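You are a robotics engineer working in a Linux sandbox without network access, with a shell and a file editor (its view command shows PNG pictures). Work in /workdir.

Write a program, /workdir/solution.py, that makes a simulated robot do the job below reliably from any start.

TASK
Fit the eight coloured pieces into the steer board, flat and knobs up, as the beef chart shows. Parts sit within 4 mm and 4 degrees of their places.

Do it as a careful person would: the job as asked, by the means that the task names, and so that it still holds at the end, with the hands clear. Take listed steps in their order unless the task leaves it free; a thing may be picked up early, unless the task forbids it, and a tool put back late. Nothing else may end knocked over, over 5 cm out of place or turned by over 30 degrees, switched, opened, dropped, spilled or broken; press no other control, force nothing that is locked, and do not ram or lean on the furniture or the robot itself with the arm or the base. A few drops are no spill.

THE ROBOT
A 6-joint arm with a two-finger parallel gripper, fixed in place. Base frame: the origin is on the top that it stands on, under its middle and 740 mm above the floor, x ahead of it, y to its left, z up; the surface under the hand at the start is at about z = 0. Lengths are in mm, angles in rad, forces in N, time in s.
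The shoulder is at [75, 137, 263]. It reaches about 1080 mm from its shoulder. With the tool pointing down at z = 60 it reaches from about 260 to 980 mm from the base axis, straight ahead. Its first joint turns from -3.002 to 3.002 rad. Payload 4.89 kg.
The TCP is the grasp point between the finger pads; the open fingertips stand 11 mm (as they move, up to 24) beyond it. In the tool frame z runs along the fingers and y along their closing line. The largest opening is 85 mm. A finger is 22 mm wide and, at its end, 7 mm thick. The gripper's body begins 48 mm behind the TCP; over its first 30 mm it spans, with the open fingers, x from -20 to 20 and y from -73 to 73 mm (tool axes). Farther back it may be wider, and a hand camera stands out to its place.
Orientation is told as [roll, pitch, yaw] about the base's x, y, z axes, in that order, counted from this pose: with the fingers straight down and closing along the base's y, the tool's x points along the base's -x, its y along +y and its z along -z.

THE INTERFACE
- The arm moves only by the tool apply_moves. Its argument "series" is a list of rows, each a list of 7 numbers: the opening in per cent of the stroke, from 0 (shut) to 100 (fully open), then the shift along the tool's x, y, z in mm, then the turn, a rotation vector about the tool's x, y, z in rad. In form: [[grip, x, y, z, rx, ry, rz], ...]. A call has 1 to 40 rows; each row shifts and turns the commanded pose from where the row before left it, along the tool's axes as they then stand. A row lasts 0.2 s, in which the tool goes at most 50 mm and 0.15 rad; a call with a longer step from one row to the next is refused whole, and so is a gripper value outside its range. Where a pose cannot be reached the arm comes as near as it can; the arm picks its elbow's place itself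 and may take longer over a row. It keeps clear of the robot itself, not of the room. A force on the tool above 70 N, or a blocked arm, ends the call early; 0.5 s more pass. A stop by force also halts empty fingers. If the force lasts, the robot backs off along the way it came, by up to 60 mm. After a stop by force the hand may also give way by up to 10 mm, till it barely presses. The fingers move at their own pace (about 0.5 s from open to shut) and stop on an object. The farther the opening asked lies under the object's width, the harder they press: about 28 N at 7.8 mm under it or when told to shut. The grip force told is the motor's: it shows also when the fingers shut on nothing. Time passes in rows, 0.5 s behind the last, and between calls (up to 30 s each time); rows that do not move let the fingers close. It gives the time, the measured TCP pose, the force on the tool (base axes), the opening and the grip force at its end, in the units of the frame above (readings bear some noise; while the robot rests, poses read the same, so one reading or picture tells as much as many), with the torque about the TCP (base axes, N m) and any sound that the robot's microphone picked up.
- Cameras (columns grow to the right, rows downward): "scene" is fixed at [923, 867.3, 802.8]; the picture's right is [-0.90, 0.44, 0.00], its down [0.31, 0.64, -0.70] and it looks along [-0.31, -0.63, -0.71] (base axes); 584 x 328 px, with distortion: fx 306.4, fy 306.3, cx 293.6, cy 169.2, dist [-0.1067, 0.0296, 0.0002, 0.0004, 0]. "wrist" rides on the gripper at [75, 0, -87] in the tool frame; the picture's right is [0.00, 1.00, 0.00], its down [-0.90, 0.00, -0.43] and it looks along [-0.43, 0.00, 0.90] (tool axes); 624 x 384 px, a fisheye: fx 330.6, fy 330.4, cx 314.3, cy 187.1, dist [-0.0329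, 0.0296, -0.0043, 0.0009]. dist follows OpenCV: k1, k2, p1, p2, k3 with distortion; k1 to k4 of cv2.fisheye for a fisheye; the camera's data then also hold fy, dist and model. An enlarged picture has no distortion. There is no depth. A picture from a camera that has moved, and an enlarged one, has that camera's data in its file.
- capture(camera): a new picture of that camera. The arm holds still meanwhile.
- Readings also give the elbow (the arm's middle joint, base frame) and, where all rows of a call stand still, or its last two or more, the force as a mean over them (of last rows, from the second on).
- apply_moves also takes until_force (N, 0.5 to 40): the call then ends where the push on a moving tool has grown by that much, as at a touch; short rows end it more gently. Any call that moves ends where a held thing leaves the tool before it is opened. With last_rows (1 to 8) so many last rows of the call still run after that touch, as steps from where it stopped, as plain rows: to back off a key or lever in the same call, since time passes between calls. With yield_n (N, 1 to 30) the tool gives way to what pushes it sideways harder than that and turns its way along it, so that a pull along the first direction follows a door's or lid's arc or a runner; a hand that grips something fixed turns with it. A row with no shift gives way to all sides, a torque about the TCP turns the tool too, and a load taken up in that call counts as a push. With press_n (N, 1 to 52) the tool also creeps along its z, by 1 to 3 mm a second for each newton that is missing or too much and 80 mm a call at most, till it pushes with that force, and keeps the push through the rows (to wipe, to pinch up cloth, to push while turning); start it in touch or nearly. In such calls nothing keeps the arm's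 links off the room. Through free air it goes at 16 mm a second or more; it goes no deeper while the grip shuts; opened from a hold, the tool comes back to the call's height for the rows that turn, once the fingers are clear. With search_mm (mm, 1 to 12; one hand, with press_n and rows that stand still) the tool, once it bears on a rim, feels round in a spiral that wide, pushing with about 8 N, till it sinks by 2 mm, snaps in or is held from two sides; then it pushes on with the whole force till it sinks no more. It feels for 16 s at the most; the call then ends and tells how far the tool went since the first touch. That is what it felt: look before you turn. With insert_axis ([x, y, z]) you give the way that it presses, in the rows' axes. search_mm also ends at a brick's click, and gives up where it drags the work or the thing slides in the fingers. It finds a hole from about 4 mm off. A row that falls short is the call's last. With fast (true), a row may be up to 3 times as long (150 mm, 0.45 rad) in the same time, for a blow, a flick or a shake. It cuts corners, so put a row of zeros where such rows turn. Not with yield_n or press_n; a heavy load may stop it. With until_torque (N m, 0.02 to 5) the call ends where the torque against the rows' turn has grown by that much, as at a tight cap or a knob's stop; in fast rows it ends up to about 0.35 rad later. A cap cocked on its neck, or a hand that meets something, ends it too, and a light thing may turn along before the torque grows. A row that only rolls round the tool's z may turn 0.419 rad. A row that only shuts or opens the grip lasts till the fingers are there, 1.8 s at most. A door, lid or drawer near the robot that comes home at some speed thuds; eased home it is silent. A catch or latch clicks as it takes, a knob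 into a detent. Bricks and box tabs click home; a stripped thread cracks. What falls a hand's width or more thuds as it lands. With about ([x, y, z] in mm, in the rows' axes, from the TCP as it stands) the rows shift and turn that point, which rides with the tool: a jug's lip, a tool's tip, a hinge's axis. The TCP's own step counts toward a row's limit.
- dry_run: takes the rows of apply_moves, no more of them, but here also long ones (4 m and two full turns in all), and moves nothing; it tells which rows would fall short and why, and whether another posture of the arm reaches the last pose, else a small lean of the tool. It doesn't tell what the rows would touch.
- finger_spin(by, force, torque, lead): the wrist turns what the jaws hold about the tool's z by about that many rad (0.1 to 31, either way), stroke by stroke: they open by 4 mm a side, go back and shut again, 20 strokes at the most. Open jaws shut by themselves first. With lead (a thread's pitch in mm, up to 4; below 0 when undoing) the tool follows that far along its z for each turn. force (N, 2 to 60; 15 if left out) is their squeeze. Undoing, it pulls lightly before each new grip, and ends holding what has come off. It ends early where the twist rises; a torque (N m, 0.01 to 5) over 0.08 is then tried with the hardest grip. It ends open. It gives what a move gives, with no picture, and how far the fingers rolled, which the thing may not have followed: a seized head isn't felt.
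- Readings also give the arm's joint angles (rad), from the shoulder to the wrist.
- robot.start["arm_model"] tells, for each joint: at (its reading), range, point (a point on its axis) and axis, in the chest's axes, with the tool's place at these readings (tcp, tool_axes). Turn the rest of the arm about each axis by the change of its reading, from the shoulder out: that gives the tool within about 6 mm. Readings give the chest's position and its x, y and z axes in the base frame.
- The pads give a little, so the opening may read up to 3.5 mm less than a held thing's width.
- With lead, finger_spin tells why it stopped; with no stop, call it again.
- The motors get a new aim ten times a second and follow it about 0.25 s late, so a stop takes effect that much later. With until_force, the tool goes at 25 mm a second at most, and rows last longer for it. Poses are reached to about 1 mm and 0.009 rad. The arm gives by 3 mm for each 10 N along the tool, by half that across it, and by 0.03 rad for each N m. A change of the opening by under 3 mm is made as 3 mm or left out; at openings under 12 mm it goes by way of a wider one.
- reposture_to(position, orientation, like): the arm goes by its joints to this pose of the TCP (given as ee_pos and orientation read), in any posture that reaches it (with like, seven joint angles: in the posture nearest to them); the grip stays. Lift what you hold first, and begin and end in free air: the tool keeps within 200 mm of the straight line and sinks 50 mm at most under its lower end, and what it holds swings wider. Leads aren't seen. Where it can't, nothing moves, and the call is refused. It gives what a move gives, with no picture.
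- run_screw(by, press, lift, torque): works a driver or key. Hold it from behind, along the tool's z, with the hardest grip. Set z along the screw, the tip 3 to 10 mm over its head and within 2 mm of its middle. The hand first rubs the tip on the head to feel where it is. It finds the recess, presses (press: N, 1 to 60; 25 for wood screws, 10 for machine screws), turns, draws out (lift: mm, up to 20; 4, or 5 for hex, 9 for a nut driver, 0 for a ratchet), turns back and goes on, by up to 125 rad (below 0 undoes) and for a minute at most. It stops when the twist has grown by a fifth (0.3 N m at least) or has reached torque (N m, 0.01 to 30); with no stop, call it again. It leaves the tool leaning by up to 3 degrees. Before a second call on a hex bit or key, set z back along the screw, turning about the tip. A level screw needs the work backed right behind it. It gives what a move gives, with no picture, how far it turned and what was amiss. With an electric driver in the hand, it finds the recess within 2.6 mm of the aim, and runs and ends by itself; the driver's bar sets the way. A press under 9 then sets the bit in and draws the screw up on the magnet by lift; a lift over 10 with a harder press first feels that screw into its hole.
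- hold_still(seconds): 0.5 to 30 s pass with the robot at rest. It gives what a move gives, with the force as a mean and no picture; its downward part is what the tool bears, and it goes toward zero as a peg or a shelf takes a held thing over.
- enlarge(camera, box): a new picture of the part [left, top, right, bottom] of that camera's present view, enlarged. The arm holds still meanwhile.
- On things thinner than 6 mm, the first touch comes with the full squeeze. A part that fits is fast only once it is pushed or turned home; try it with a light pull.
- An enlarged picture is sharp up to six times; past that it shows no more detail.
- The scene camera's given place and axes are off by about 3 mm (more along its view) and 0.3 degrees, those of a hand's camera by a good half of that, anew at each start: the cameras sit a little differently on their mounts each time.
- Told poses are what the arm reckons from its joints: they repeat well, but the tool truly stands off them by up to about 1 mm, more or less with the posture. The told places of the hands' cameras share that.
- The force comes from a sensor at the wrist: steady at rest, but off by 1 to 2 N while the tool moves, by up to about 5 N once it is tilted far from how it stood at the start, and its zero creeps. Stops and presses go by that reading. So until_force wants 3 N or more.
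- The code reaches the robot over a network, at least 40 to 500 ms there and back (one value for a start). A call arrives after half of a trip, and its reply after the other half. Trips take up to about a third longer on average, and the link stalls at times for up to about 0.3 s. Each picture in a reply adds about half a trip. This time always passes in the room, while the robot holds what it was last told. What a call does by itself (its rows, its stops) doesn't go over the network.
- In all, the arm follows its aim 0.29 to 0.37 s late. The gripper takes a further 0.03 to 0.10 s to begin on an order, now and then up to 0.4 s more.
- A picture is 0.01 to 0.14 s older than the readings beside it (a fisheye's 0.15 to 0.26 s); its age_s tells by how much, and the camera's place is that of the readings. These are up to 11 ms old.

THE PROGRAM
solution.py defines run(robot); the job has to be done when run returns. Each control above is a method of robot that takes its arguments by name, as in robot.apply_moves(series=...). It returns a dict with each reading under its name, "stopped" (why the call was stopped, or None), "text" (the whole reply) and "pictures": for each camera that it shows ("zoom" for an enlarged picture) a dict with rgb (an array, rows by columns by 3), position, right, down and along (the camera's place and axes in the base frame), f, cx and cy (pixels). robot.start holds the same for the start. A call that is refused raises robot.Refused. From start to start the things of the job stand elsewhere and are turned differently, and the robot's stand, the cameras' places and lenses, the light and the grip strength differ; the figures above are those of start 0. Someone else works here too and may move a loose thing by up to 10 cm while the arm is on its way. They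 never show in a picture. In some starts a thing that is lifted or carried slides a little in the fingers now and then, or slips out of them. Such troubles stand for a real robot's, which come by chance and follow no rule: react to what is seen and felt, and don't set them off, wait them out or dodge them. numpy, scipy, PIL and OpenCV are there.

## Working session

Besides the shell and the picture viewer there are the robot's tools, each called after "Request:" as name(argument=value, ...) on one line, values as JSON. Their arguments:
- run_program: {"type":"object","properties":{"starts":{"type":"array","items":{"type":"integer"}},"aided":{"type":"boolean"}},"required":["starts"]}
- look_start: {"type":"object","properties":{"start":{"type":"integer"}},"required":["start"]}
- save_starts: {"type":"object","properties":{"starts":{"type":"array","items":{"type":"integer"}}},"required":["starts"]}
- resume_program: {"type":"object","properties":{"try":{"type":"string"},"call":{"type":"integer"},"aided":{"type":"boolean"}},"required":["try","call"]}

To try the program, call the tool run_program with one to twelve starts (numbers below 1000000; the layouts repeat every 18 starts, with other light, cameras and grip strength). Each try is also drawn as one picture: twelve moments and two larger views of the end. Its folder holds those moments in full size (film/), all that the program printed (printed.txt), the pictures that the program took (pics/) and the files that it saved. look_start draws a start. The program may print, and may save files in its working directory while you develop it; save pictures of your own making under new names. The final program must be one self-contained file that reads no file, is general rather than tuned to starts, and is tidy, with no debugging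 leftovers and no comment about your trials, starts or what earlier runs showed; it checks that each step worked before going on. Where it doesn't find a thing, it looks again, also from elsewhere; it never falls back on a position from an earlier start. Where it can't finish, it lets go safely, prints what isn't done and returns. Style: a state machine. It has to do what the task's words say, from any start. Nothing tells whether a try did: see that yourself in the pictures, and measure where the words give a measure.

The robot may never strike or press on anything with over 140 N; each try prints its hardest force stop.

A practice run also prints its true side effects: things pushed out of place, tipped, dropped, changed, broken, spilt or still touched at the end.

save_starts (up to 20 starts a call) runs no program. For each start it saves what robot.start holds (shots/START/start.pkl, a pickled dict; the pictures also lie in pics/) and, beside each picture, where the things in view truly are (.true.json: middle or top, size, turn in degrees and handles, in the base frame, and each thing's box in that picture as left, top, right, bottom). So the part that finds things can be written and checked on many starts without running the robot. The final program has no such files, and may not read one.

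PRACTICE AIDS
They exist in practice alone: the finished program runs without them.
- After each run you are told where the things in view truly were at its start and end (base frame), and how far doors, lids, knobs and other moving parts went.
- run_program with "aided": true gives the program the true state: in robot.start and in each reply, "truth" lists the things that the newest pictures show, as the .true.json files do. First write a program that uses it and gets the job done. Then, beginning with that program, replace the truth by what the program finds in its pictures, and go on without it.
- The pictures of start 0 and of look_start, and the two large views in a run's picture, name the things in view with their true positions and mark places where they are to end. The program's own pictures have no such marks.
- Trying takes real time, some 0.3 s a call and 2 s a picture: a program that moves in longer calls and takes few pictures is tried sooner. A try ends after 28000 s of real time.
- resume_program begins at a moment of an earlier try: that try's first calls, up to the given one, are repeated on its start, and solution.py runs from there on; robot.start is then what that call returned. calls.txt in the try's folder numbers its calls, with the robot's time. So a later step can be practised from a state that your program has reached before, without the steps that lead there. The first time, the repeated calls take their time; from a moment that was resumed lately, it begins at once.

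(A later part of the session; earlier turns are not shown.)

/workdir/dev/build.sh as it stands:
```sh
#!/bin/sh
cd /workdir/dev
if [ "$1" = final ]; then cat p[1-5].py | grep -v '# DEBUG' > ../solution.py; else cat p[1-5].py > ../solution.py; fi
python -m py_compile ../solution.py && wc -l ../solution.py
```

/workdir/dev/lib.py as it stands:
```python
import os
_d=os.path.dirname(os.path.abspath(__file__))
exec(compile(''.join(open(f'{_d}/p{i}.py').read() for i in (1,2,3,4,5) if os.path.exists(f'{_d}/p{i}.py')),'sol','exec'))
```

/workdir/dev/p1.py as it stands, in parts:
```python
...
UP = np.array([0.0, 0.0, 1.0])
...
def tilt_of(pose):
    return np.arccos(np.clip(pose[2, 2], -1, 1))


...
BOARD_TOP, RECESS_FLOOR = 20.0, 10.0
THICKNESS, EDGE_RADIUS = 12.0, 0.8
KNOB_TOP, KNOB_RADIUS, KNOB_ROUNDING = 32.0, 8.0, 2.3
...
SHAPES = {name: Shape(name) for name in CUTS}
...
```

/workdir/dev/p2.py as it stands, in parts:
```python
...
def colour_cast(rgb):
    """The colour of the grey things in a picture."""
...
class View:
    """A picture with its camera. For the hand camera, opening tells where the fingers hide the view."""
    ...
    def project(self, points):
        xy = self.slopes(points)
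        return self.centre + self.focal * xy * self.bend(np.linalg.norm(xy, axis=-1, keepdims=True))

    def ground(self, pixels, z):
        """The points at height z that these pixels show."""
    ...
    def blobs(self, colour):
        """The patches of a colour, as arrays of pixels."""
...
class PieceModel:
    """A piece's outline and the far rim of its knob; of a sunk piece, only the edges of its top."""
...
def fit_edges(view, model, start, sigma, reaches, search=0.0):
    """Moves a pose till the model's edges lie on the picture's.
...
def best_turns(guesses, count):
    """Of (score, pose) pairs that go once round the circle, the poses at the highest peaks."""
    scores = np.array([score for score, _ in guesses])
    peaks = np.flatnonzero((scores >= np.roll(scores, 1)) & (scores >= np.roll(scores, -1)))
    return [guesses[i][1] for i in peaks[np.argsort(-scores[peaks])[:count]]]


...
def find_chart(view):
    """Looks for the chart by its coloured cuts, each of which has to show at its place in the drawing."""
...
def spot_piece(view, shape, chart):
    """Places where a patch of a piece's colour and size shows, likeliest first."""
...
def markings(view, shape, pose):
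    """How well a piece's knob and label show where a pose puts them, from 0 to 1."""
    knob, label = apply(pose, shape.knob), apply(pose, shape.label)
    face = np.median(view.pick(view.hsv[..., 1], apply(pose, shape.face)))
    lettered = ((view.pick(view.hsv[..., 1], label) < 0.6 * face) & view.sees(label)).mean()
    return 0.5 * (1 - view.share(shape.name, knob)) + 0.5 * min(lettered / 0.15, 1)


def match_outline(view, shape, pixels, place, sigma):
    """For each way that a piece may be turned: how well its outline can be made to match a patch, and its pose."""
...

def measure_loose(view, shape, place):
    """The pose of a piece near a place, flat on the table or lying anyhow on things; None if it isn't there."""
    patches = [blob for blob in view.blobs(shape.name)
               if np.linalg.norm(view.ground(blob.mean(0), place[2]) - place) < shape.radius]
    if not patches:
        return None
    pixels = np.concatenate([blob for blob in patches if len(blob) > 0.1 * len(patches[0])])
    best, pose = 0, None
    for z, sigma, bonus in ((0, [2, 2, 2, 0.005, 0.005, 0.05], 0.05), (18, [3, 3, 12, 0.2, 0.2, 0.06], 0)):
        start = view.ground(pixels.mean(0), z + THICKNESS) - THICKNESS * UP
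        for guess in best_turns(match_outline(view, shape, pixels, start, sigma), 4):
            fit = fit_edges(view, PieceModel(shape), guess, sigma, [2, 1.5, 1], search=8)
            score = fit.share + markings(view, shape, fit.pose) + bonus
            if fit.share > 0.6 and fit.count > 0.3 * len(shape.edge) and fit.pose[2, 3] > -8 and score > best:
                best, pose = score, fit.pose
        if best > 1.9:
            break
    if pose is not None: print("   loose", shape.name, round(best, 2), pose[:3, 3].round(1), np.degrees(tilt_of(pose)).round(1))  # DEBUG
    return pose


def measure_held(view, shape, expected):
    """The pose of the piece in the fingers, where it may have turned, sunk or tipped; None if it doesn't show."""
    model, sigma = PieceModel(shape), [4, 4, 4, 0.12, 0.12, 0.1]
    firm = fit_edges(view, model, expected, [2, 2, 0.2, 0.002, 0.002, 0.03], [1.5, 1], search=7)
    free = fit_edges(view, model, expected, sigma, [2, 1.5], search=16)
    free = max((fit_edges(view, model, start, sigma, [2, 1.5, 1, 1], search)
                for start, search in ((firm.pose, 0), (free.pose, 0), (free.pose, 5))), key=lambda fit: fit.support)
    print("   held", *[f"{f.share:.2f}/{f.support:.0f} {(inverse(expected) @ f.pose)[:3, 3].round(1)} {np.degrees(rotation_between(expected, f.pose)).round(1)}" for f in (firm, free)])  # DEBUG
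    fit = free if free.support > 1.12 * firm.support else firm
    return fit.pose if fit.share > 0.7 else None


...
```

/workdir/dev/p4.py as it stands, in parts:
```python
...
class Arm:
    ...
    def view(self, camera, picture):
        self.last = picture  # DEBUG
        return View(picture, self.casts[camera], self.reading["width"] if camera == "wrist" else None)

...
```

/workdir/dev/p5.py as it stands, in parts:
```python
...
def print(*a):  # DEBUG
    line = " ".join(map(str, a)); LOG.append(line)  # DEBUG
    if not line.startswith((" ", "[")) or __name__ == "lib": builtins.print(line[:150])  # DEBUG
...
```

```bash
cd /workdir && cat dev/p3.py; cat dev/base.py; ls shots | tr '\n' ' '
```

```text
# --------------------------------------------------------------------------- the arm and what it must miss

AXIS_X, SHOULDER_Z, UPPER_ARM, FOREARM, WRIST_SIDE, WRIST_LINK, TOOL_LENGTH = 60, 263, 425, 392, 134, 100, 242
JOINT_RANGE = np.array([(-2.9, 2.9), (-1.6, 1.93), (0.09, 2.82), (-1.1, 4.7), (0.3, 2.85), (-3.0, 3.0)])
STAND = np.array([(-135, -222, -50), (150, 127, 101)], float)     # the plate under the robot
MAST = np.array([-83.0, -183.0])
FINGERTIP = 23.5        # from the TCP to the tips of nearly shut fingers
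CLUTTER = 34.0          # loose pieces reach up to here

# Balls (x, y, z, radius) that cover the hand, in the tool's frame.
HAND_BALLS = np.array([(0, 0, z, 43) for z in (-262, -225, -190, -155, -125)] + [
    (0, 0, -92, 40), (84, 0, -105, 31), (55, 0, -118, 20), (0, 40, -62, 26), (0, -40, -62, 26), (0, 0, -62, 26),
    (0, 38, -32, 21), (0, -38, -32, 21)], float)
FINGER_BALLS = np.array([(0, y, z, 14) for y in (-21, 21) for z in (-6, 13)], float)


def tool_pose(position, yaw, tilt):
    return make_pose(position, turn(2, yaw) @ turn(1, tilt) @ DOWN)


def solve_arm(poses):
    """Joint angles for tool poses (n x 4 x 4), whether they exist, and balls that cover the arm."""
    wrist = poses[:, :3, 3] - TOOL_LENGTH * poses[:, :3, 2] - (AXIS_X, 0, SHOULDER_Z)
    span = np.maximum(np.hypot(wrist[:, 0], wrist[:, 1]), WRIST_SIDE + 1e-3)
    swing = np.arctan2(wrist[:, 1], wrist[:, 0]) - np.arcsin(WRIST_SIDE / span)
    m = turn(2, -swing) @ poses[:, :3, :3] @ DOWN
    pitch, side, roll = np.arctan2(m[:, 0, 2], m[:, 2, 2]), np.arcsin(-m[:, 1, 2]), np.arctan2(m[:, 1, 0], m[:, 1, 1])
    out = np.sqrt(span**2 - WRIST_SIDE**2) - WRIST_LINK * np.cos(pitch)
    up = wrist[:, 2] + WRIST_LINK * np.sin(pitch)
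    elbow = np.arccos(np.clip((out**2 + up**2 - UPPER_ARM**2 - FOREARM**2) / (2 * UPPER_ARM * FOREARM), -1, 1))
    lift = np.arctan2(out, up) - np.arctan2(FOREARM * np.sin(elbow), UPPER_ARM + FOREARM * np.cos(elbow))
    joints = np.c_[swing, lift, elbow, lift + elbow - pitch, np.pi / 2 - side, -roll]
    valid = ((joints > JOINT_RANGE[:, 0]) & (joints < JOINT_RANGE[:, 1])).all(1) & (span > WRIST_SIDE + 15)

    def link(angle):
        return np.c_[np.sin(angle), np.zeros_like(angle), np.cos(angle)]

    upper, fore, aside = UPPER_ARM * link(lift), FOREARM * link(lift + elbow), np.array([0, 1.0, 0])
    balls = [(upper * t + 138 * aside, 57) for t in np.linspace(0, 1, 8)]
    balls += [(upper + y * aside, 58) for y in (10, 75)]
    balls += [(upper + fore * t + 7 * aside, 42) for t in np.linspace(0.15, 0.9, 8)]
    balls += [(upper + fore + y * aside, 43) for y in (-12, 36, 85, 134)]
    balls += [(upper + fore + WRIST_SIDE * aside + 50 * link(pitch + np.pi / 2), 43)]
    centres = np.stack([c for c, _ in balls], 1) @ turn(2, swing).transpose(0, 2, 1) + (AXIS_X, 0, SHOULDER_Z)
    return joints, valid, centres, np.array([r for _, r in balls], float)


def carried_balls(shape, in_hand):
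    """Balls that cover a held piece, in the tool's frame."""
    points = apply(in_hand, at_height(outline_points(grown(shape.outline, -6), 25)[0], THICKNESS / 2))
    return np.c_[points, np.full(len(points), 10.0)]


class Room:
    """What the arm has to keep clear of: the chart, the wall behind it, the table's clutter, and itself."""

    def __init__(self):
        self.chart = None

    def clearance(self, poses, load=np.zeros((0, 4))):
        """For each tool pose: the least gap to the chart and wall, and the least gap to all else."""
        joints, valid, arm, arm_radii = solve_arm(poses)
        local = np.r_[HAND_BALLS, FINGER_BALLS, load]
        hand = local[:, :3] @ poses[:, :3, :3].transpose(0, 2, 1) + poses[:, None, :3, 3]
        balls, radii = np.concatenate([arm, hand], 1), np.r_[arm_radii, local[:, 3]]
        solid = len(arm_radii) + len(HAND_BALLS)
        outer, outer_radii = balls[:, 14:], radii[14:]
        beyond = np.maximum(STAND[0] - outer, outer - STAND[1])
        column = np.hypot(np.hypot(outer[..., 0] - AXIS_X, outer[..., 1]), np.maximum(outer[..., 2] - SHOULDER_Z, 0))
        to_upper_arm = np.linalg.norm(balls[:, 20:, None] - arm[:, None, :7], axis=-1).min(-1) - arm_radii[0]
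        to_forearm = np.linalg.norm(hand[:, 5:, None] - arm[:, None, 10:19], axis=-1).min(-1) - arm_radii[10]
        rest = np.min([
            (balls[:, :solid, 2] - radii[:solid]).min(1) - CLUTTER + 12,
            (np.linalg.norm(np.maximum(beyond, 0), axis=-1) + np.minimum(beyond.max(-1), 0) - outer_radii).min(1),
            (column - 65 - outer_radii).min(1),
            (np.linalg.norm(balls[..., :2] - MAST, axis=-1) - 28 - radii)[:, 3:].min(1),
            (to_upper_arm - radii[20:]).min(1),
            (to_forearm - local[5:, 3]).min(1)], 0)
        return self.chart_gap(balls, radii), np.where(valid, rest, -1e3), joints

    def on_table(self, points):
        """Whether points lie in the part of the room where the job's things can be."""
        x, y, _ = np.moveaxis(apply(inverse(self.chart), points), -1, 0)
        return (np.abs(x) < 750) & (y > -800) & (y < 150)

    def chart_gap(self, balls, radii):
        if self.chart is None:
            above, within = balls[..., 2] - CHART_HEIGHT, 700 - np.linalg.norm(balls[..., :2], axis=-1)
            return (np.minimum(above, within) - radii)[:, 10:].min(1)
        x, y, z = np.moveaxis(apply(inverse(self.chart), balls), -1, 0)
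        face = z * np.cos(CHART_SLOPE) - (y + CHART_HALF_DEPTH) * np.sin(CHART_SLOPE)
        section = np.maximum(face, z - CHART_HEIGHT)
        end = np.abs(x) - CHART_HALF_WIDTH
        chart = np.hypot(np.maximum(section, 0), np.maximum(end, 0)) + np.minimum(np.maximum(section, end), 0)
        wall = 150 - 0.08 * np.abs(x) - y
        wall[:, :10] += 60
        return (np.minimum(chart, wall) - radii).min(1)


def to_polar(pose):
    """A tool pose as bearing, range, height, yaw, tilt and lean; the yaw is wound as the wrist is."""
    x, y, z = pose[:3, 3] - (AXIS_X, 0, 0)
    yaw, tilt, lean = Rotation.from_matrix(pose[:3, :3] @ DOWN).as_euler("ZYX")
    joints = solve_arm(pose[None])[0][0]
    wound = joints[0] - joints[5]
    return np.array([np.arctan2(y, x), np.hypot(x, y), z, wound + wrap(yaw - wound), tilt, lean])


def from_polar(polar):
    bearing, distance, z, yaw, tilt, lean = polar.reshape(-1, 6).T
    poses = np.tile(np.eye(4), (len(z), 1, 1))
    poses[:, :3, 3] = np.c_[AXIS_X + distance * np.cos(bearing), distance * np.sin(bearing), z]
    poses[:, :3, :3] = turn(2, yaw) @ turn(1, tilt) @ turn(0, lean) @ DOWN
    return poses


def polar_length(a, b):
    """About how far the hand travels between polar poses, with turns counted as lengths."""
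    scale = np.ones(np.broadcast(a, b).shape) * (1, 1, 1, 150, 330, 330)
    scale[..., 0] = np.maximum(a[..., 1], b[..., 1])
    return np.linalg.norm((b - a) * scale, axis=-1)


class Router:
    """Finds clear ways for the hand, no lower than their lower end."""

    def __init__(self, room):
        self.room = room
        self.random = np.random.default_rng(0)

    def clear(self, a, b, load, margins, samples):
        """For pairs of polar poses: whether the way between them keeps the margins."""
        a, b = np.broadcast_arrays(np.atleast_2d(a), np.atleast_2d(b))
        steps = a[:, None] + np.linspace(0, 1, samples)[:, None] * (b - a)[:, None]
        chart, rest, joints = self.room.clearance(from_polar(steps), load)
        jumps = np.abs(np.diff(joints[:, 5].reshape(len(a), samples))).max(1) > 2
        return ((chart >= margins[0]) & (rest >= margins[1])).reshape(len(a), samples).all(1) & ~jumps

    def routes(self, start, goal, load):
        """Yields lists of polar poses that lead from start to goal, short ones first."""
        a, b = to_polar(start), to_polar(goal)
        chart, rest, _ = self.room.clearance(np.array([start, goal]), load)
        for wanted in (35, 18):
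            margins = min(wanted, chart.min() - 3), min(wanted / 2, rest.min() - 3)
            if self.clear(a, b, load, margins, 60)[0]:
                yield [a, b]
            for way in self.detours(a, b, load, margins):
                if self.clear(way[:-1], way[1:], load, margins, 60).all():
                    yield way

    def detours(self, a, b, load, margins):
        count, floor = 240, min(a[2], b[2])
        spread = self.random.uniform(0.1, 1, (count, 1)) * (0.5, 220, 200, 1.3, 0 if len(load) else 0.4, 0)
        vias = a + self.random.uniform(0, 1, (count, 6)) * (b - a) + self.random.normal(size=(count, 6)) * spread
        vias[:, 2] = floor + np.abs(vias[:, 2] - floor) * self.random.integers(0, 2, count)
        vias = vias[self.clear(vias, vias, load, margins, 2)]
        if not len(vias):
            return
        cost = polar_length(a, vias) + polar_length(vias, b) + (vias[:, 2] - floor) * (4 if len(load) else 0)
        vias = vias[np.argsort(cost)]
        first, last = self.clear(a, vias, load, margins, 14), self.clear(vias, b, load, margins, 14)
        for via in vias[first & last][:4]:
            yield [a, via, b]
        pairs = np.array([(u, v) for u in vias[first][:12] for v in vias[last][:12]])
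        if len(pairs):
            for u, v in pairs[self.clear(pairs[:, 0], pairs[:, 1], load, margins, 14)][:3]:
                yield [a, u, v, b]


# --------------------------------------------------------------------------- grips

CARRY = 66.0            # height of a carried piece's underside: over the fitted ones' knobs, even if it sinks
STAND_OFF = 70.0        # the hand looks at a piece from this far back along its fingers
REGRIP_COST = 6.0       # how awkward it is to set a piece down on the way and take it anew


def knob_grip(yaw, tilt, shallow):
    """A tool pose in a piece's frame: pads on the knob's head, fingertips just over the piece's face.

    A shallow grip takes the knob with the very tips, which reaches a little farther.
    """
    contact, lowest = 27.5, THICKNESS + 2.5
    across = -2.0 if shallow else 4.0 * tilt
    depth = 6.0 if shallow else (contact - lowest - (11 - abs(across)) * abs(np.sin(tilt))) / np.cos(tilt)
    pose = tool_pose([0, 0, contact], yaw, tilt)
    return shifted(pose, pose[:3, :3] @ [across, 0, depth - FINGERTIP])


GRIP_KINDS = np.array([(np.radians(yaw), np.radians(tilt), shallow)
                       for shallow, step, tilts in ((0, 5, (-30, -20, -10, 0, 10, 20, 28, 35, 42, 48, 54)),
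                                                    (1, 3, (42, 45, 48)))
                       for tilt in tilts for yaw in range(0, 360, step)])
GRIPS = np.array([knob_grip(*kind) for kind in GRIP_KINDS])
GRIP_PENALTY = (GRIP_KINDS[:, 1] / 0.45)**2 + 2 * GRIP_KINDS[:, 2]
FITTING_GRIPS = (GRIP_KINDS[:, 1] > -0.2) & (GRIP_KINDS[:, 1] < 0.5)       # upright enough to fit a piece with


def moved_by(tools, up=0.0, back=0.0):
    """Tool poses, raised and drawn back along their fingers."""
    tools = np.array(tools)
    tools[..., :3, 3] += up * UP - np.asarray(back)[..., None] * tools[..., :3, 2]
    return tools


def pick_up_poses(tools, z):
    """The poses of taking a piece from height z: stand-off, grip, lifted clear, at carrying height."""
    back = max(CARRY - z - 16, 10) / np.maximum(-tools[..., 2, 2], 0.5)
    return [moved_by(tools, back=STAND_OFF), tools, moved_by(tools, up=16), moved_by(tools, 16, back)]


def put_down_poses(tools, z):
    """The poses of setting a piece down at height z: at carrying height, down, stand-off."""
    return [moved_by(tools, up=CARRY - z), tools, moved_by(tools, back=STAND_OFF)]


def awkwardness(room, stages, load=np.zeros((0, 4))):
    """For many choices of a few tool poses each: how awkward they are; infinite where they can't be had."""
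    chart, rest, joints = (np.array(r) for r in zip(*(room.clearance(tools, load) for tools in stages)))
    chart, rest = chart.min(0), rest.min(0)
    spin, elbow = np.abs(joints[..., 5]).max(0), joints[..., 2]
    cost = (np.maximum(45 - chart, 0) / 15)**2 + (np.maximum(35 - rest, 0) / 15)**2
    cost += (np.maximum(spin - 2.5, 0) / 0.4)**2 + (np.maximum(0.5 - elbow.min(0), 0) / 0.25)**2
    cost += (np.maximum(elbow.max(0) - 2.6, 0) / 0.15)**2 + 0.1 * spin
    wound = np.ptp(joints[..., 5], axis=0) > 2
    return np.where((chart > 8) & (rest > 3) & ~wound, cost, np.inf)


def grip_costs(room, pose, seat):
    """How awkward it is to get a piece from this pose to its seat, with each of the GRIPS."""
    pick = awkwardness(room, pick_up_poses(pose @ GRIPS, pose[2, 3])) + GRIP_PENALTY
    place = np.where(FITTING_GRIPS, awkwardness(room, put_down_poses(seat @ GRIPS, RECESS_FLOOR)), np.inf)
    return pick + np.minimum(place, REGRIP_COST)


def fingertip_touches(shape):
    """Tool poses in a piece's frame that set the edge of the shut fingertips on its face, clear of its knob."""
    turns = np.array([tool_pose([0, 0, 0], yaw, tilt) for tilt in np.radians([10, 25, 38, 45, 52])
                      for yaw in np.radians(np.arange(0, 360, 6))])
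    points = at_height(outline_points(grown(shape.outline, -6), 12)[0], THICKNESS)
    tools = np.tile(turns, (len(points), 1, 1))
    tools[:, :3, 3] = np.repeat(points, len(turns), 0) - tools[:, :3, :3] @ (-11, 0, FINGERTIP)
    tips = np.array([(x, 0, FINGERTIP - back) for x in (-11, 0, 11) for back in (0, 10, 20, 30)])
    tips = tips @ tools[:, :3, :3].transpose(0, 2, 1) + tools[:, None, :3, 3]
    return tools[(np.linalg.norm(tips[..., :2], axis=-1) > KNOB_RADIUS + 10).all(1)]


def dragging_poses(tools, shift):
    """The poses of dragging a piece: stand-off, above it, on it, at the end of the way, lifted off."""
    ends = np.array(tools)
    ends[..., :3, 3] += shift
    return [moved_by(tools, 12, STAND_OFF), moved_by(tools, 12), tools, ends, moved_by(ends, 12, 40)]


# --------------------------------------------------------------------------- viewpoints

CAMERA = make_pose([75, 0, -87], np.array([(0, -0.903, -0.43), (1, 0, 0), (0, -0.43, 0.903)]))   # in the tool's frame
VIEW_TURNS = np.array([tool_pose([0, 0, 0], yaw, tilt) for tilt in np.radians([-25, -10, 0, 12, 25, 38, 50])
                       for yaw in np.radians(np.arange(0, 360, 10))])


def viewpoints(room, points, distances, start, facing=UP):
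    """Tool poses from which the hand camera sees these points past the fingers; the best first."""
    sight = VIEW_TURNS[:, :3, :3] @ CAMERA[:3, :3] @ unit(np.array([0, -0.2, 1]))
    tools = np.tile(VIEW_TURNS, (len(distances), 1, 1))
    sight, distance = np.tile(sight, (len(distances), 1)), np.repeat(distances, len(VIEW_TURNS))
    eyes = points.mean(0) - distance[:, None] * sight
    tools[:, :3, 3] = eyes - tools[:, :3, :3] @ CAMERA[:3, 3]
    local = (points - eyes[:, None]) @ (tools @ CAMERA)[:, :3, :3]
    slopes = local[..., :2] / local[..., 2:]
    seen = (past_fingers(slopes, 36) & (np.abs(slopes) < (0.62, 0.55)).all(-1)).mean(1)
    chart, rest, joints = room.clearance(tools)
    rays = eyes[:, None] + np.linspace(0, 0.8, 16)[:, None] * (distance[:, None] * sight)[:, None]
    blocked = ((rays > STAND[0]) & (rays < STAND[1])).all(-1).any(1)
    if room.chart is not None:
        blocked |= room.chart_gap(rays, np.zeros(16)) < 0
    way = np.abs(joints - solve_arm(start[None])[0]).sum(1)
    cost = 30 * (1 - seen) + 12 * (1 + sight @ facing) + distance / 100 + 0.4 * way + np.maximum(60 - chart, 0) / 20
    good = np.flatnonzero((chart > 30) & (rest > 15) & (tools[:, 2, 3] > 100) & ~blocked)
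    return tools[good[np.argsort(cost[good])]]
import numpy as np, cv2, pickle, os, time
from scipy.spatial.transform import Rotation as Rot
DOWN=np.diag([-1.,1,-1])
def pose_of(r):
    return np.array(r['ee_pos'],float), Rot.from_euler('xyz',r['orientation']).as_matrix()@DOWN
def tool(yaw,tilt=0):
    return Rot.from_euler('z',yaw).as_matrix()@Rot.from_euler('y',tilt).as_matrix()@DOWN
def rows_to(p,R,p1,R1,grip,step=45,rs=0.14):
    rv=Rot.from_matrix(R.T@R1).as_rotvec()
    n=int(max(1,np.ceil(np.linalg.norm(p1-p)/step),np.ceil(np.linalg.norm(rv)/rs)))
    rows=[];Rc=R
    for i in range(n):
        rows.append([grip,*(Rc.T@(p1-p)/n),*(rv/n)])
        Rc=Rc@Rot.from_rotvec(rv/n).as_matrix()
    return [[float(x) for x in r] for r in rows]
class Bot:
    def __init__(s,robot):
        s.r=robot; s.last=robot.start; s.grip=100; s.log=[]
    def go(s,p1,R1,step=45,**kw):
        p,R=pose_of(s.last)
        rows=rows_to(p,R,np.array(p1,float),R1,s.grip,step)
        for i in range(0,len(rows),40):
            s.last=s.r.apply_moves(series=rows[i:i+40],**kw)
        p,R=pose_of(s.last)
        print('go',np.round(p1,1),'err',np.round(p-p1,1),np.round(Rot.from_matrix(R@R1.T).as_rotvec(),3),s.last['stopped'],s.last['wrist_force'],list(s.last.get('pictures',{})))
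        return s.last
    def keep(s,name,r):
        s.log.append((name,r)); return r
    def save(s,fn='log.pkl'):
        pickle.dump(s.log,open(fn,'wb'))
def Rz(a): return Rot.from_euler('z',a).as_matrix()
def ik(p,R):
    W=np.array(p,float)-242*R[:,2]
    rho=np.hypot(W[0]-60,W[1])
    if rho<135: return None
    q1=np.arctan2(W[1],W[0]-60)-np.arcsin(134/rho)
    phi,a,b=Rot.from_matrix(Rz(-q1)@R@DOWN).as_euler('YXZ')
    x=np.sqrt(rho**2-134**2)-100*np.cos(phi); z=W[2]-263+100*np.sin(phi)
    c=(x*x+z*z-425**2-392**2)/(2*425*392)
    if abs(c)>1: return None
    q4=np.arccos(c); q2=np.arctan2(x,z)-np.arctan2(392*np.sin(q4),425+392*c)
    return np.array([q1,q2,0,q4,q2+q4-phi,np.pi/2-a,-b])
0 1 10 11 12 13 14 15 16 17 2 3 4 5 6 7 8 9 
```

```bash
cd /workdir/dev && cat > w1.py <<'EOF'
from lib import *
import json,sys
from PIL import Image
np.set_printoptions(precision=2,suppress=True,linewidth=200)
def load(run,name):
    d=json.load(open(f'{run}/pics/{name}.json')); d['rgb']=np.array(Image.open(f'{run}/pics/{name}.png').convert('RGB')); return d
run='../runs/023_start109'
cs=colour_cast(load(run,'000_scene')['rgb']); cw=colour_cast(load(run,'000_wrist')['rgb'])
chart=find_chart(View(load(run,'002_scene'),cs))
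sh=SHAPES['sirloin']
for n in ['090_zoom','092_zoom','095_zoom','101_zoom','103_zoom','106_zoom','110_zoom','113_zoom']:
    d=load(run,n); scene=d['position'][2]>700
    v=View(d,cs if scene else cw,None if scene else 36)
    sp=spot_piece(v,sh,chart)
    print(n,'scene' if scene else 'wrist',d['position'],[s.round() for s in sp])
    for s in sp[:3]: measure_loose(v,sh,s)
EOF
python w1.py
```

```text
090_zoom wrist [563.7, 112.4, 280.4] []
092_zoom scene [944.0, 896.8, 755.5] [array([ 433., -182.,    6.]), array([ 443., -228.,    6.])]
   loose sirloin 1.29 [525.1  -4.1 125.1] 22.4
   loose sirloin 1.29 [525.1  -4.1 125.1] 22.4
095_zoom wrist [439.9, 26.2, 311.8] [array([ 432., -169.,    6.])]
   loose sirloin 1.41 [ 445.  -151.3   18.7] 97.9
101_zoom wrist [564.5, 113.8, 279.4] []
103_zoom scene [944.0, 896.8, 755.5] [array([ 430., -181.,    6.])]
106_zoom wrist [525.2, 5.5, 363.1] []
110_zoom wrist [430.1, -176.2, 245.9] [array([ 441., -180.,    6.])]
   loose sirloin 2.05 [ 438.1 -176.8    0.9] 0.1
113_zoom wrist [512.6, -179.6, 195.9] [array([ 444., -184.,    6.])]
   loose sirloin 2.05 [ 438.7 -178.     1.7] 0.1
```

```bash
cd /workdir/dev && cat > w2.py <<'EOF'
from lib import *
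import lib, json,sys,glob,os,builtins
from PIL import Image
np.set_printoptions(precision=1,suppress=True,linewidth=200)
def load(run,name):
    d=json.load(open(f'{run}/pics/{name}.json')); d['rgb']=np.array(Image.open(f'{run}/pics/{name}.png').convert('RGB')); return d
if __name__=='__main__':
  for st in sys.argv[1:]:
    run=f'../runs/023_start{st}'
    text=open(run+'/printed.txt').read(); builtins.print(st,text)
    names=[l.split()[3].strip(':') for l in text.splitlines() if 'missed' in l]
    cs=colour_cast(load(run,'000_scene')['rgb']); cw=colour_cast(load(run,'000_wrist')['rgb'])
    chart=find_chart(View(load(run,'002_scene'),cs))
    for nm in names:
      sh=SHAPES[nm]
      for f in sorted(glob.glob(run+'/pics/*_zoom.png')):
        n=os.path.basename(f)[:-4]; d=load(run,n); scene=d['position'][2]>700
        v=View(d,cs if scene else cw,None if scene else 36)
        for s in spot_piece(v,sh,chart)[:1]:
            if np.linalg.norm(v.project(s)-v.size/2)<0.3*v.size[0]:
                builtins.print(n,'scene' if scene else 'wrist',np.round(d['position']),end=' '); r=measure_loose(v,sh,s)
                if r is None: builtins.print()
EOF
python w2.py 109 111 > /tmp/a.txt & python w2.py 112 115 > /tmp/b.txt; wait; cat /tmp/a.txt /tmp/b.txt | cut -c1-130
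```

```text
109 Setback with the sirloin: it is out of reach
Setback with the plate: the fingers missed the knob
All eight pieces are in the board.

278_zoom scene [944. 897. 756.]    loose plate 2.04 [848.4 248.5   0.8] 0.2
281_zoom wrist [786. 292. 194.]    loose plate 2.05 [847.9 257.4   1.9] 0.1
298_zoom scene [944. 897. 756.]    loose plate 2.05 [854.6 180.    0.4] 0.2
301_zoom wrist [797. 229. 195.]    loose plate 1.98 [854.1 190.3   2. ] 0.1
328_zoom wrist [563. 112. 280.]    loose plate 1.98 [571.3 134.   10.5] 0.2
111 Setback with the rib: the fingers missed the knob
All eight pieces are in the board.

048_zoom wrist [ 537. 1039.  677.] 
113_zoom wrist [ 537. 1039.  677.]    loose rib 1.78 [ 509.  -255.2   -6.5] 0.3
116_zoom wrist [ 435. -259.  194.]    loose rib 2.05 [ 516.4 -254.3    0.1] 0.1
134_zoom wrist [ 537. 1039.  677.]    loose rib 1.94 [ 505.5 -205.    -6.4] 0.4
137_zoom wrist [ 447. -159.  196.]    loose rib 2.05 [ 511.3 -204.2    1. ] 0.0
162_zoom wrist [506. 110. 281.]    loose rib 2.05 [562.8  91.1   9.4] 0.1
195_zoom wrist [505. 110. 280.]    loose rib 2.05 [563.2  91.3   8.3] 0.1
225_zoom wrist [507. 109. 280.]    loose rib 2.0 [563.3  91.3   7.5] 0.1
254_zoom wrist [505. 110. 280.]    loose rib 1.98 [563.5  91.4   7.1] 0.1
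289_zoom wrist [505. 109. 281.]    loose rib 1.98 [563.6  91.2   6.8] 0.1
112 Setback with the brisket: the fingers missed the knob
All eight pieces are in the board.

113_zoom scene [  846. -1228.   719.]    loose brisket 1.5 [ 410.1 -202.7   -0.8] 20.7
176_zoom scene [  846. -1228.   719.]    loose brisket 2.01 [ 405.9 -184.2   -0.9] 0.2
179_zoom wrist [ 389. -111.  195.]    loose brisket 2.05 [ 407.8 -183.9    0. ] 0.1
196_zoom scene [  846. -1228.   719.]    loose brisket 2.02 [ 454.5 -158.9   -1.3] 0.2
199_zoom wrist [443. -84. 194.]    loose brisket 2.05 [ 457.1 -158.7    0.1] 0.1
229_zoom wrist [ 439. -587.  280.]    loose brisket 1.85 [ 362.1 -607.6   10. ] 0.8
274_zoom wrist [ 438. -514.  273.]    loose brisket 1.67 [ 358.3 -612.3   -0.2] 0.1
315_zoom wrist [ 438. -512.  272.]    loose brisket 1.86 [ 360.5 -610.8    3.5] 0.1
115 Setback with the round: the fingers missed the knob
Setback with the loin: a move ended early (stopped in row 9: the held thing left the tool; the commanded pose is now the measured 
All eight pieces are in the board.

013_zoom scene [1114.  124.  949.]    loose round 2.05 [ 975.7 -391.1    2.3] 0.1
017_zoom wrist [ 965. -392.  213.]    loose round 2.05 [ 979.6 -390.4    1.3] 0.0
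036_zoom scene [1114.  124.  949.]    loose round 2.05 [1050.9 -422.2    2.3] 0.1
040_zoom wrist [ 947. -420.  213.]    loose round 1.97 [1053.8 -421.4    1.2] 0.0
051_zoom wrist [ 874. -391.  220.]    loose round 1.98 [ 979.7 -394.2    0.2] 0.0
057_zoom scene [1114.  124.  949.]    loose round 2.05 [ 975.8 -395.2    2.4] 0.1
060_zoom wrist [ 965. -396.  213.]    loose round 2.05 [ 979.7 -394.6    1.4] 0.1
092_zoom wrist [ 697. -309.  276.]    loose round 2.05 [ 662.6 -409.9   12.2] 0.1
123_zoom wrist [ 638. -307.  280.]    loose round 2.05 [ 662.4 -409.7   12.6] 0.1
153_zoom wrist [ 637. -309.  280.]    loose round 1.84 [ 662.2 -410.1   12.5] 0.1
184_zoom wrist [ 637. -307.  280.]    loose round 1.84 [ 662.1 -409.9   12.5] 0.2
232_zoom wrist [ 637. -307.  281.]    loose round 1.84 [ 662.1 -409.9   12.4] 0.1
265_zoom wrist [ 638. -308.  280.]    loose round 1.84 [ 662.2 -409.9   12.4] 0.1
296_zoom wrist [ 585. -296.  272.]    loose round 1.76 [ 663.6 -411.9    9. ] 0.7
320_zoom wrist [ 637. -307.  279.]    loose round 1.81 [ 662.6 -413.5    6. ] 0.0
348_zoom wrist [ 638. -308.  280.]    loose round 1.75 [ 662.3 -410.    12.5] 0.1
```

```bash
cd /workdir/dev && python - <<'EOF'
s=open('p2.py').read()
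old=s[s.index('def measure_loose'):s.index('def measure_held')]
new='''def can_rest(pose):
    """Whether a piece can lie in this pose, knob up, on the table or on the job's things."""
    return -8 < pose[2, 3] < RECESS_FLOOR + KNOB_TOP + THICKNESS and tilt_of(pose) < 0.9


def measure_loose(view, shape, place):
    """The pose of a piece near a place, flat on the table or lying askew on things; None if it isn't there.

    From afar, where the arm may hide a part of it, only a clear match counts.
    """
    patches = [blob for blob in view.blobs(shape.name)
               if np.linalg.norm(view.ground(blob.mean(0), place[2]) - place) < shape.radius]
    if not patches:
        return None
    pixels = np.concatenate([blob for blob in patches if len(blob) > 0.1 * len(patches[0])])
    best, pose = 1.7 if view.opening is None else 0, None
    for z, sigma, bonus in ((0, [2, 2, 2, 0.005, 0.005, 0.05], 0.05), (18, [3, 3, 12, 0.2, 0.2, 0.06], 0)):
        start = view.ground(pixels.mean(0), z + THICKNESS) - THICKNESS * UP
        for guess in best_turns(match_outline(view, shape, pixels, start, sigma), 4):
            fit = fit_edges(view, PieceModel(shape), guess, sigma, [2, 1.5, 1], search=8)
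            score = fit.share + markings(view, shape, fit.pose) + bonus
            if fit.share > 0.6 and fit.count > 0.3 * len(shape.edge) and can_rest(fit.pose) and score > best:
                best, pose = score, fit.pose
        if best > 1.9:
            break
    if pose is not None: print("   loose", shape.name, round(best, 2), pose[:3, 3].round(1), np.degrees(tilt_of(pose)).round(1))  # DEBUG
    return pose


'''
open('p2.py','w').write(s.replace(old,new))
EOF
python w1.py; grep -h "loose" ../runs/0[12]*/log.txt | awk '{print $3, $NF, $0}' | sed 's/\[ */[/' | python -c "
import sys,re,numpy as np
R=[]
for l in sys.stdin:
    m=re.search(r'loose (\w+) ([\d.]+) \[(.*)\] ([\d.]+)',l)
    if m: R.append((float(m[2]),float(m[3].split()[2]),float(m[4])))
R=np.array(R); print(len(R),'score pct',np.percentile(R[:,0],[1,2,5,10,50]))
print('would be rejected by can_rest:',R[(R[:,1]>54)|(R[:,2]>51)])
print('tilted:',np.sort(R[R[:,2]>5][:,2]).round(), 'max z',np.sort(R[:,1])[-10:])"
```

```text
090_zoom wrist [563.7, 112.4, 280.4] []
092_zoom scene [944.0, 896.8, 755.5] [array([ 433., -182.,    6.]), array([ 443., -228.,    6.])]
095_zoom wrist [439.9, 26.2, 311.8] [array([ 432., -169.,    6.])]
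   loose sirloin 1.36 [ 441.8 -172.2   -7.3] 38.1
101_zoom wrist [564.5, 113.8, 279.4] []
103_zoom scene [944.0, 896.8, 755.5] [array([ 430., -181.,    6.])]
106_zoom wrist [525.2, 5.5, 363.1] []
110_zoom wrist [430.1, -176.2, 245.9] [array([ 441., -180.,    6.])]
   loose sirloin 2.05 [ 438.1 -176.8    0.9] 0.1
113_zoom wrist [512.6, -179.6, 195.9] [array([ 444., -184.,    6.])]
   loose sirloin 2.05 [ 438.7 -178.     1.7] 0.1
662 score pct [0.6661 0.8164 1.3    1.781  2.04  ]
would be rejected by can_rest: [[ 1.45 35.4  53.9 ]
 [ 1.15 -5.4  53.2 ]
 [ 1.67 -0.3  66.8 ]
 [ 1.18 -4.6  59.8 ]
 [ 1.37 20.5  56.  ]
 [ 1.38 12.2  55.1 ]
 [ 1.37 19.3  55.9 ]
 [ 1.43 18.5  55.7 ]
 [ 1.26 85.9  76.6 ]
 [ 1.18 22.4  63.6 ]
 [ 1.11 67.9  70.8 ]
 [ 1.11 72.   53.9 ]
 [ 1.16  0.5  69.7 ]
 [ 1.12 67.6  70.9 ]
 [ 1.13 49.5  70.8 ]
 [ 1.49 57.8  83.5 ]
 [ 1.39 57.7  79.1 ]
 [ 1.13 68.8  70.7 ]
 [ 1.14 68.2  70.6 ]]
tilted: [ 6.  6.  7.  7.  7.  7.  8.  8.  9.  9.  9.  9.  9.  9.  9. 10. 10. 10.
 10. 10. 10. 10. 10. 10. 10. 11. 11. 12. 12. 12. 12. 12. 12. 12. 12. 12.
 12. 13. 13. 13. 13. 13. 13. 14. 14. 14. 14. 14. 15. 15. 15. 15. 16. 16.
 17. 17. 17. 18. 18. 18. 18. 19. 19. 19. 21. 21. 21. 23. 24. 24. 25. 25.
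 26. 26. 30. 30. 33. 33. 34. 35. 35. 35. 35. 35. 35. 35. 35. 35. 35. 36.
 36. 37. 38. 41. 41. 42. 45. 46. 46. 47. 47. 47. 48. 48. 48. 53. 54. 54.
 55. 56. 56. 56. 60. 64. 67. 70. 71. 71. 71. 71. 71. 77. 79. 84.] max z [41.7 49.5 57.7 57.8 67.6 67.9 68.2 68.8 72.  85.9]
```

```bash
cd /workdir && dev/build.sh final && cp solution.py dev/final_v2.txt && md5sum solution.py && grep -c DEBUG solution.py; awk 'length>120' solution.py | wc -l
```

```text
1685 ../solution.py
07022529e0337f957d291dca7727563e  solution.py
0
0
```

Request:
run_program(starts=[135,136,137,138,139,140,141,142,143])

```text
start 135: the program ran to its end; ended at 375 s after 262 calls; force stops 0; side effects: none; picture: runs/024_start135/film.png
truly, at the start (base frame, mm): steer board middle [570.0, 184.0, 10.0], turned -134.0 degrees; chuck piece middle [228.0, -98.0, 16.0], turned -55.0 degrees; rib piece middle [366.0, -7.0, 16.0], turned 179.0 degrees; loin piece middle [820.0, 518.0, 16.0], turned -161.0 degrees; sirloin piece middle [380.0, -230.0, 16.0], turned 28.0 degrees; round piece middle [939.0, 378.0, 16.0], turned 129.0 degrees; flank piece middle [574.0, 509.0, 16.0], turned 63.0 degrees; plate piece middle [806.0, 315.0, 16.0], turned -177.0 degrees; brisket piece middle [234.0, -233.0, 16.0], turned -119.0 degrees
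truly, at the end (base frame, mm): steer board middle [570.0, 184.0, 10.0], turned -134.0 degrees; chuck piece middle [647.0, 204.0, 26.0], turned -134.0 degrees; rib piece middle [609.0, 161.0, 26.0], turned -134.0 degrees; loin piece middle [576.0, 129.0, 26.0], turned -134.0 degrees; sirloin piece middle [544.0, 96.0, 26.0], turned -134.0 degrees; round piece middle [498.0, 78.0, 26.0], turned -133.0 degrees; flank piece middle [506.0, 146.0, 26.0], turned -134.0 degrees; plate piece middle [553.0, 194.0, 26.0], turned -134.0 degrees; brisket piece middle [595.0, 240.0, 26.0], turned -133.0 degrees; beef chart middle [806.0, -29.0, 133.0], turned -128.0 degrees
All eight pieces are in the board.

start 136: the program ran to its end; ended at 364 s after 249 calls; force stops 0; side effects: none; picture: runs/024_start136/film.png
truly, at the start (base frame, mm): steer board middle [489.0, 59.0, 10.0], turned 127.0 degrees; chuck piece middle [201.0, -367.0, 16.0], turned 50.0 degrees; rib piece middle [321.0, -115.0, 16.0], turned -30.0 degrees; loin piece middle [528.0, 374.0, 16.0], turned 40.0 degrees; sirloin piece middle [404.0, -194.0, 16.0], turned -81.0 degrees; round piece middle [916.0, 324.0, 16.0], turned -3.0 degrees; flank piece middle [771.0, 281.0, 16.0], turned 79.0 degrees; plate piece middle [722.0, 148.0, 16.0], turned 162.0 degrees; brisket piece middle [401.0, -330.0, 16.0], turned 59.0 degrees
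truly, at the end (base frame, mm): steer board middle [489.0, 59.0, 10.0], turned 127.0 degrees; chuck piece middle [497.0, -20.0, 26.0], turned 127.0 degrees; rib piece middle [461.0, 26.0, 26.0], turned 128.0 degrees; loin piece middle [433.0, 65.0, 26.0], turned 127.0 degrees; sirloin piece middle [406.0, 100.0, 26.0], turned 128.0 degrees; round piece middle [397.0, 149.0, 26.0], turned 127.0 degrees; flank piece middle [463.0, 128.0, 26.0], turned 127.0 degrees; plate piece middle [503.0, 76.0, 26.0], turned 127.0 degrees; brisket piece middle [541.0, 27.0, 26.0], turned 127.0 degrees; beef chart middle [695.0, -244.0, 133.0], turned -136.0 degrees
All eight pieces are in the board.

start 137: the program ran to its end; ended at 384 s after 278 calls; force stops 0; side effects: none; picture: runs/024_start137/film.png
truly, at the start (base frame, mm): steer board middle [512.0, -304.0, 10.0], turned -64.0 degrees; chuck piece middle [42.0, -303.0, 16.0], turned 58.0 degrees; rib piece middle [226.0, -405.0, 16.0], turned 137.0 degrees; loin piece middle [777.0, -277.0, 16.0], turned -70.0 degrees; sirloin piece middle [212.0, -570.0, 16.0], turned -51.0 degrees; round piece middle [965.0, -426.0, 16.0], turned 9.0 degrees; flank piece middle [991.0, -280.0, 16.0], turned 137.0 degrees; plate piece middle [817.0, -532.0, 16.0], turned -116.0 degrees; brisket piece middle [182.0, -301.0, 16.0], turned 41.0 degrees
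truly, at the end (base frame, mm): steer board middle [512.0, -304.0, 10.0], turned -64.0 degrees; chuck piece middle [520.0, -226.0, 26.0], turned -64.0 degrees; rib piece middle [547.0, -277.0, 26.0], turned -64.0 degrees; loin piece middle [566.0, -321.0, 26.0], turned -64.0 degrees; sirloin piece middle [585.0, -361.0, 26.0], turned -64.0 degrees; round piece middle [585.0, -411.0, 26.0], turned -64.0 degrees; flank piece middle [525.0, -378.0, 26.0], turned -65.0 degrees; plate piece middle [496.0, -317.0, 26.0], turned -64.0 degrees; brisket piece middle [468.0, -262.0, 26.0], turned -65.0 degrees; beef chart middle [514.0, -659.0, 133.0], turned -178.0 degrees
All eight pieces are in the board.

start 138: the program ran to its end; ended at 372 s after 245 calls; force stops 0; side effects: none; picture: runs/024_start138/film.png
truly, at the start (base frame, mm): steer board middle [495.0, 92.0, 10.0], turned 86.0 degrees; chuck piece middle [760.0, 491.0, 16.0], turned -23.0 degrees; rib piece middle [898.0, 133.0, 16.0], turned 48.0 degrees; loin piece middle [196.0, 268.0, 16.0], turned 89.0 degrees; sirloin piece middle [809.0, 291.0, 16.0], turned -118.0 degrees; round piece middle [261.0, 84.0, 16.0], turned 101.0 degrees; flank piece middle [162.0, 391.0, 16.0], turned -40.0 degrees; plate piece middle [2.0, 362.0, 16.0], turned -129.0 degrees; brisket piece middle [921.0, 362.0, 16.0], turned 91.0 degrees
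truly, at the end (base frame, mm): steer board middle [495.0, 92.0, 10.0], turned 86.0 degrees; chuck piece middle [449.0, 28.0, 26.0], turned 86.0 degrees; rib piece middle [451.0, 86.0, 26.0], turned 86.0 degrees; loin piece middle [456.0, 132.0, 26.0], turned 86.0 degrees; sirloin piece middle [459.0, 178.0, 26.0], turned 86.0 degrees; round piece middle [485.0, 221.0, 26.0], turned 86.0 degrees; flank piece middle [520.0, 162.0, 26.0], turned 86.0 degrees; plate piece middle [515.0, 96.0, 26.0], turned 86.0 degrees; brisket piece middle [513.0, 34.0, 26.0], turned 86.0 degrees; beef chart middle [448.0, 504.0, 133.0], turned 5.0 degrees
All eight pieces are in the board.

start 139: the program ran to its end; ended at 363 s after 261 calls; force stops 0; side effects: none; picture: runs/024_start139/film.png
truly, at the start (base frame, mm): steer board middle [514.0, 84.0, 10.0], turned -35.0 degrees; chuck piece middle [285.0, -136.0, 16.0], turned 146.0 degrees; rib piece middle [204.0, -253.0, 16.0], turned -93.0 degrees; loin piece middle [718.0, 298.0, 16.0], turned -134.0 degrees; sirloin piece middle [408.0, -212.0, 16.0], turned -27.0 degrees; round piece middle [1029.0, 293.0, 16.0], turned -138.0 degrees; flank piece middle [771.0, 543.0, 16.0], turned 48.0 degrees; plate piece middle [969.0, 136.0, 16.0], turned 124.0 degrees; brisket piece middle [388.0, -405.0, 16.0], turned -101.0 degrees; beef chart middle [732.0, -192.0, 133.0], turned -137.0 degrees
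truly, at the end (base frame, mm): steer board middle [514.0, 84.0, 10.0], turned -35.0 degrees; chuck piece middle [482.0, 157.0, 26.0], turned -35.0 degrees; rib piece middle [530.0, 125.0, 26.0], turned -35.0 degrees; loin piece middle [569.0, 97.0, 26.0], turned -35.0 degrees; sirloin piece middle [605.0, 70.0, 26.0], turned -35.0 degrees; round piece middle [630.0, 28.0, 26.0], turned -35.0 degrees; flank piece middle [561.0, 26.0, 26.0], turned -35.0 degrees; plate piece middle [507.0, 64.0, 26.0], turned -35.0 degrees; brisket piece middle [454.0, 100.0, 26.0], turned -34.0 degrees; beef chart middle [732.0, -192.0, 133.0], turned -137.0 degrees
Setback with the chuck: the fingers missed the knob
All eight pieces are in the board.

start 140: the program ran to its end; ended at 458 s after 303 calls; force stops 0; side effects: none; picture: runs/024_start140/film.png
truly, at the start (base frame, mm): steer board middle [370.0, 120.0, 10.0], turned 41.0 degrees; chuck piece middle [206.0, -218.0, 16.0], turned 53.0 degrees; rib piece middle [471.0, -95.0, 16.0], turned -127.0 degrees; loin piece middle [641.0, 429.0, 16.0], turned 112.0 degrees; sirloin piece middle [347.0, -197.0, 16.0], turned -140.0 degrees; round piece middle [818.0, 324.0, 16.0], turned 18.0 degrees; flank piece middle [701.0, 507.0, 16.0], turned 128.0 degrees; plate piece middle [671.0, 142.0, 16.0], turned -146.0 degrees; brisket piece middle [336.0, -306.0, 16.0], turned -178.0 degrees; beef chart middle [734.0, -104.0, 133.0], turned -135.0 degrees
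truly, at the end (base frame, mm): steer board middle [370.0, 120.0, 10.0], turned 41.0 degrees; chuck piece middle [292.0, 107.0, 26.0], turned 40.0 degrees; rib piece middle [335.0, 146.0, 26.0], turned 41.0 degrees; loin piece middle [372.0, 176.0, 26.0], turned 41.0 degrees; sirloin piece middle [407.0, 205.0, 26.0], turned 41.0 degrees; round piece middle [455.0, 218.0, 26.0], turned 41.0 degrees; flank piece middle [438.0, 151.0, 26.0], turned 40.0 degrees; plate piece middle [388.0, 107.0, 26.0], turned 40.0 degrees; brisket piece middle [341.0, 66.0, 26.0], turned 41.0 degrees; beef chart middle [734.0, -104.0, 133.0], turned -135.0 degrees
Setback with the round: a move ended early (stopped in row 6: the held thing left the tool; the commanded pose is now the measured one)
Setback with the rib: a move ended early (stopped in row 6: the held thing left the tool; the commanded pose is now the measured one)
All eight pieces are in the board.

start 141: the program ran to its end; ended at 451 s after 316 calls; force stops 0; side effects: none; picture: runs/024_start141/film.png
truly, at the start (base frame, mm): steer board middle [401.0, 17.0, 10.0], turned -42.0 degrees; chuck piece middle [805.0, -262.0, 16.0], turned 176.0 degrees; rib piece middle [615.0, -181.0, 16.0], turned -121.0 degrees; loin piece middle [49.0, 167.0, 16.0], turned -126.0 degrees; sirloin piece middle [717.0, -53.0, 16.0], turned -67.0 degrees; round piece middle [171.0, 493.0, 16.0], turned 139.0 degrees; flank piece middle [77.0, 374.0, 16.0], turned 41.0 degrees; plate piece middle [205.0, 264.0, 16.0], turned -83.0 degrees; brisket piece middle [866.0, -42.0, 16.0], turned -59.0 degrees
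truly, at the end (base frame, mm): steer board middle [401.0, 17.0, 10.0], turned -42.0 degrees; chuck piece middle [378.0, 93.0, 26.0], turned -42.0 degrees; rib piece middle [422.0, 56.0, 26.0], turned -42.0 degrees; loin piece middle [457.0, 22.0, 26.0], turned -42.0 degrees; sirloin piece middle [491.0, -9.0, 26.0], turned -42.0 degrees; round piece middle [508.0, -55.0, 26.0], turned -42.0 degrees; flank piece middle [440.0, -47.0, 26.0], turned -42.0 degrees; plate piece middle [392.0, -1.0, 26.0], turned -43.0 degrees; brisket piece middle [344.0, 39.0, 26.0], turned -42.0 degrees; beef chart middle [659.0, 252.0, 133.0], turned -40.0 degrees
Setback with the round: a move ended early (stopped in row 20: the held thing left the tool; the commanded pose is now the measured one)
Setback with the brisket: the fingers missed the knob
All eight pieces are in the board.

start 142: the program ran to its end; ended at 416 s after 279 calls; force stops 0; side effects: none; picture: runs/024_start142/film.png
truly, at the start (base frame, mm): steer board middle [507.0, 151.0, 10.0], turned -138.0 degrees; chuck piece middle [264.0, -20.0, 16.0], turned 108.0 degrees; rib piece middle [603.0, -32.0, 16.0], turned 90.0 degrees; loin piece middle [764.0, 133.0, 16.0], turned -20.0 degrees; sirloin piece middle [424.0, -128.0, 16.0], turned 62.0 degrees; round piece middle [943.0, 250.0, 16.0], turned 44.0 degrees; flank piece middle [801.0, 441.0, 16.0], turned 55.0 degrees; plate piece middle [815.0, 248.0, 16.0], turned -129.0 degrees; brisket piece middle [247.0, -264.0, 16.0], turned -129.0 degrees; beef chart middle [803.0, -103.0, 133.0], turned -128.0 degrees
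truly, at the end (base frame, mm): steer board middle [507.0, 151.0, 10.0], turned -138.0 degrees; chuck piece middle [585.0, 165.0, 26.0], turned -139.0 degrees; rib piece middle [544.0, 125.0, 26.0], turned -138.0 degrees; loin piece middle [507.0, 95.0, 26.0], turned -138.0 degrees; sirloin piece middle [474.0, 64.0, 26.0], turned -138.0 degrees; round piece middle [426.0, 51.0, 26.0], turned -138.0 degrees; flank piece middle [441.0, 118.0, 26.0], turned -138.0 degrees; plate piece middle [490.0, 162.0, 26.0], turned -138.0 degrees; brisket piece middle [535.0, 205.0, 26.0], turned -137.0 degrees; beef chart middle [803.0, -103.0, 133.0], turned -128.0 degrees
Setback with the brisket: the fingers missed the knob
All eight pieces are in the board.

start 143: the program ran to its end; ended at 396 s after 269 calls; force stops 0; side effects: none; picture: runs/024_start143/film.png
truly, at the start (base frame, mm): steer board middle [456.0, 34.0, 10.0], turned -46.0 degrees; chuck piece middle [636.0, -357.0, 16.0], turned -165.0 degrees; rib piece middle [686.0, -178.0, 16.0], turned -96.0 degrees; loin piece middle [188.0, 182.0, 16.0], turned 65.0 degrees; sirloin piece middle [836.0, 77.0, 16.0], turned 75.0 degrees; round piece middle [329.0, 463.0, 16.0], turned 57.0 degrees; flank piece middle [83.0, 376.0, 16.0], turned 159.0 degrees; plate piece middle [314.0, 297.0, 16.0], turned 156.0 degrees; brisket piece middle [473.0, -305.0, 16.0], turned 17.0 degrees; beef chart middle [604.0, 258.0, 133.0], turned -47.0 degrees
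truly, at the end (base frame, mm): steer board middle [456.0, 34.0, 10.0], turned -46.0 degrees; chuck piece middle [439.0, 111.0, 26.0], turned -46.0 degrees; rib piece middle [481.0, 71.0, 26.0], turned -46.0 degrees; loin piece middle [512.0, 36.0, 26.0], turned -46.0 degrees; sirloin piece middle [545.0, 3.0, 26.0], turned -46.0 degrees; round piece middle [559.0, -45.0, 26.0], turned -47.0 degrees; flank piece middle [492.0, -31.0, 26.0], turned -47.0 degrees; plate piece middle [446.0, 16.0, 26.0], turned -46.0 degrees; brisket piece middle [401.0, 60.0, 26.0], turned -46.0 degrees; beef chart middle [604.0, 258.0, 133.0], turned -47.0 degrees
All eight pieces are in the board.
```

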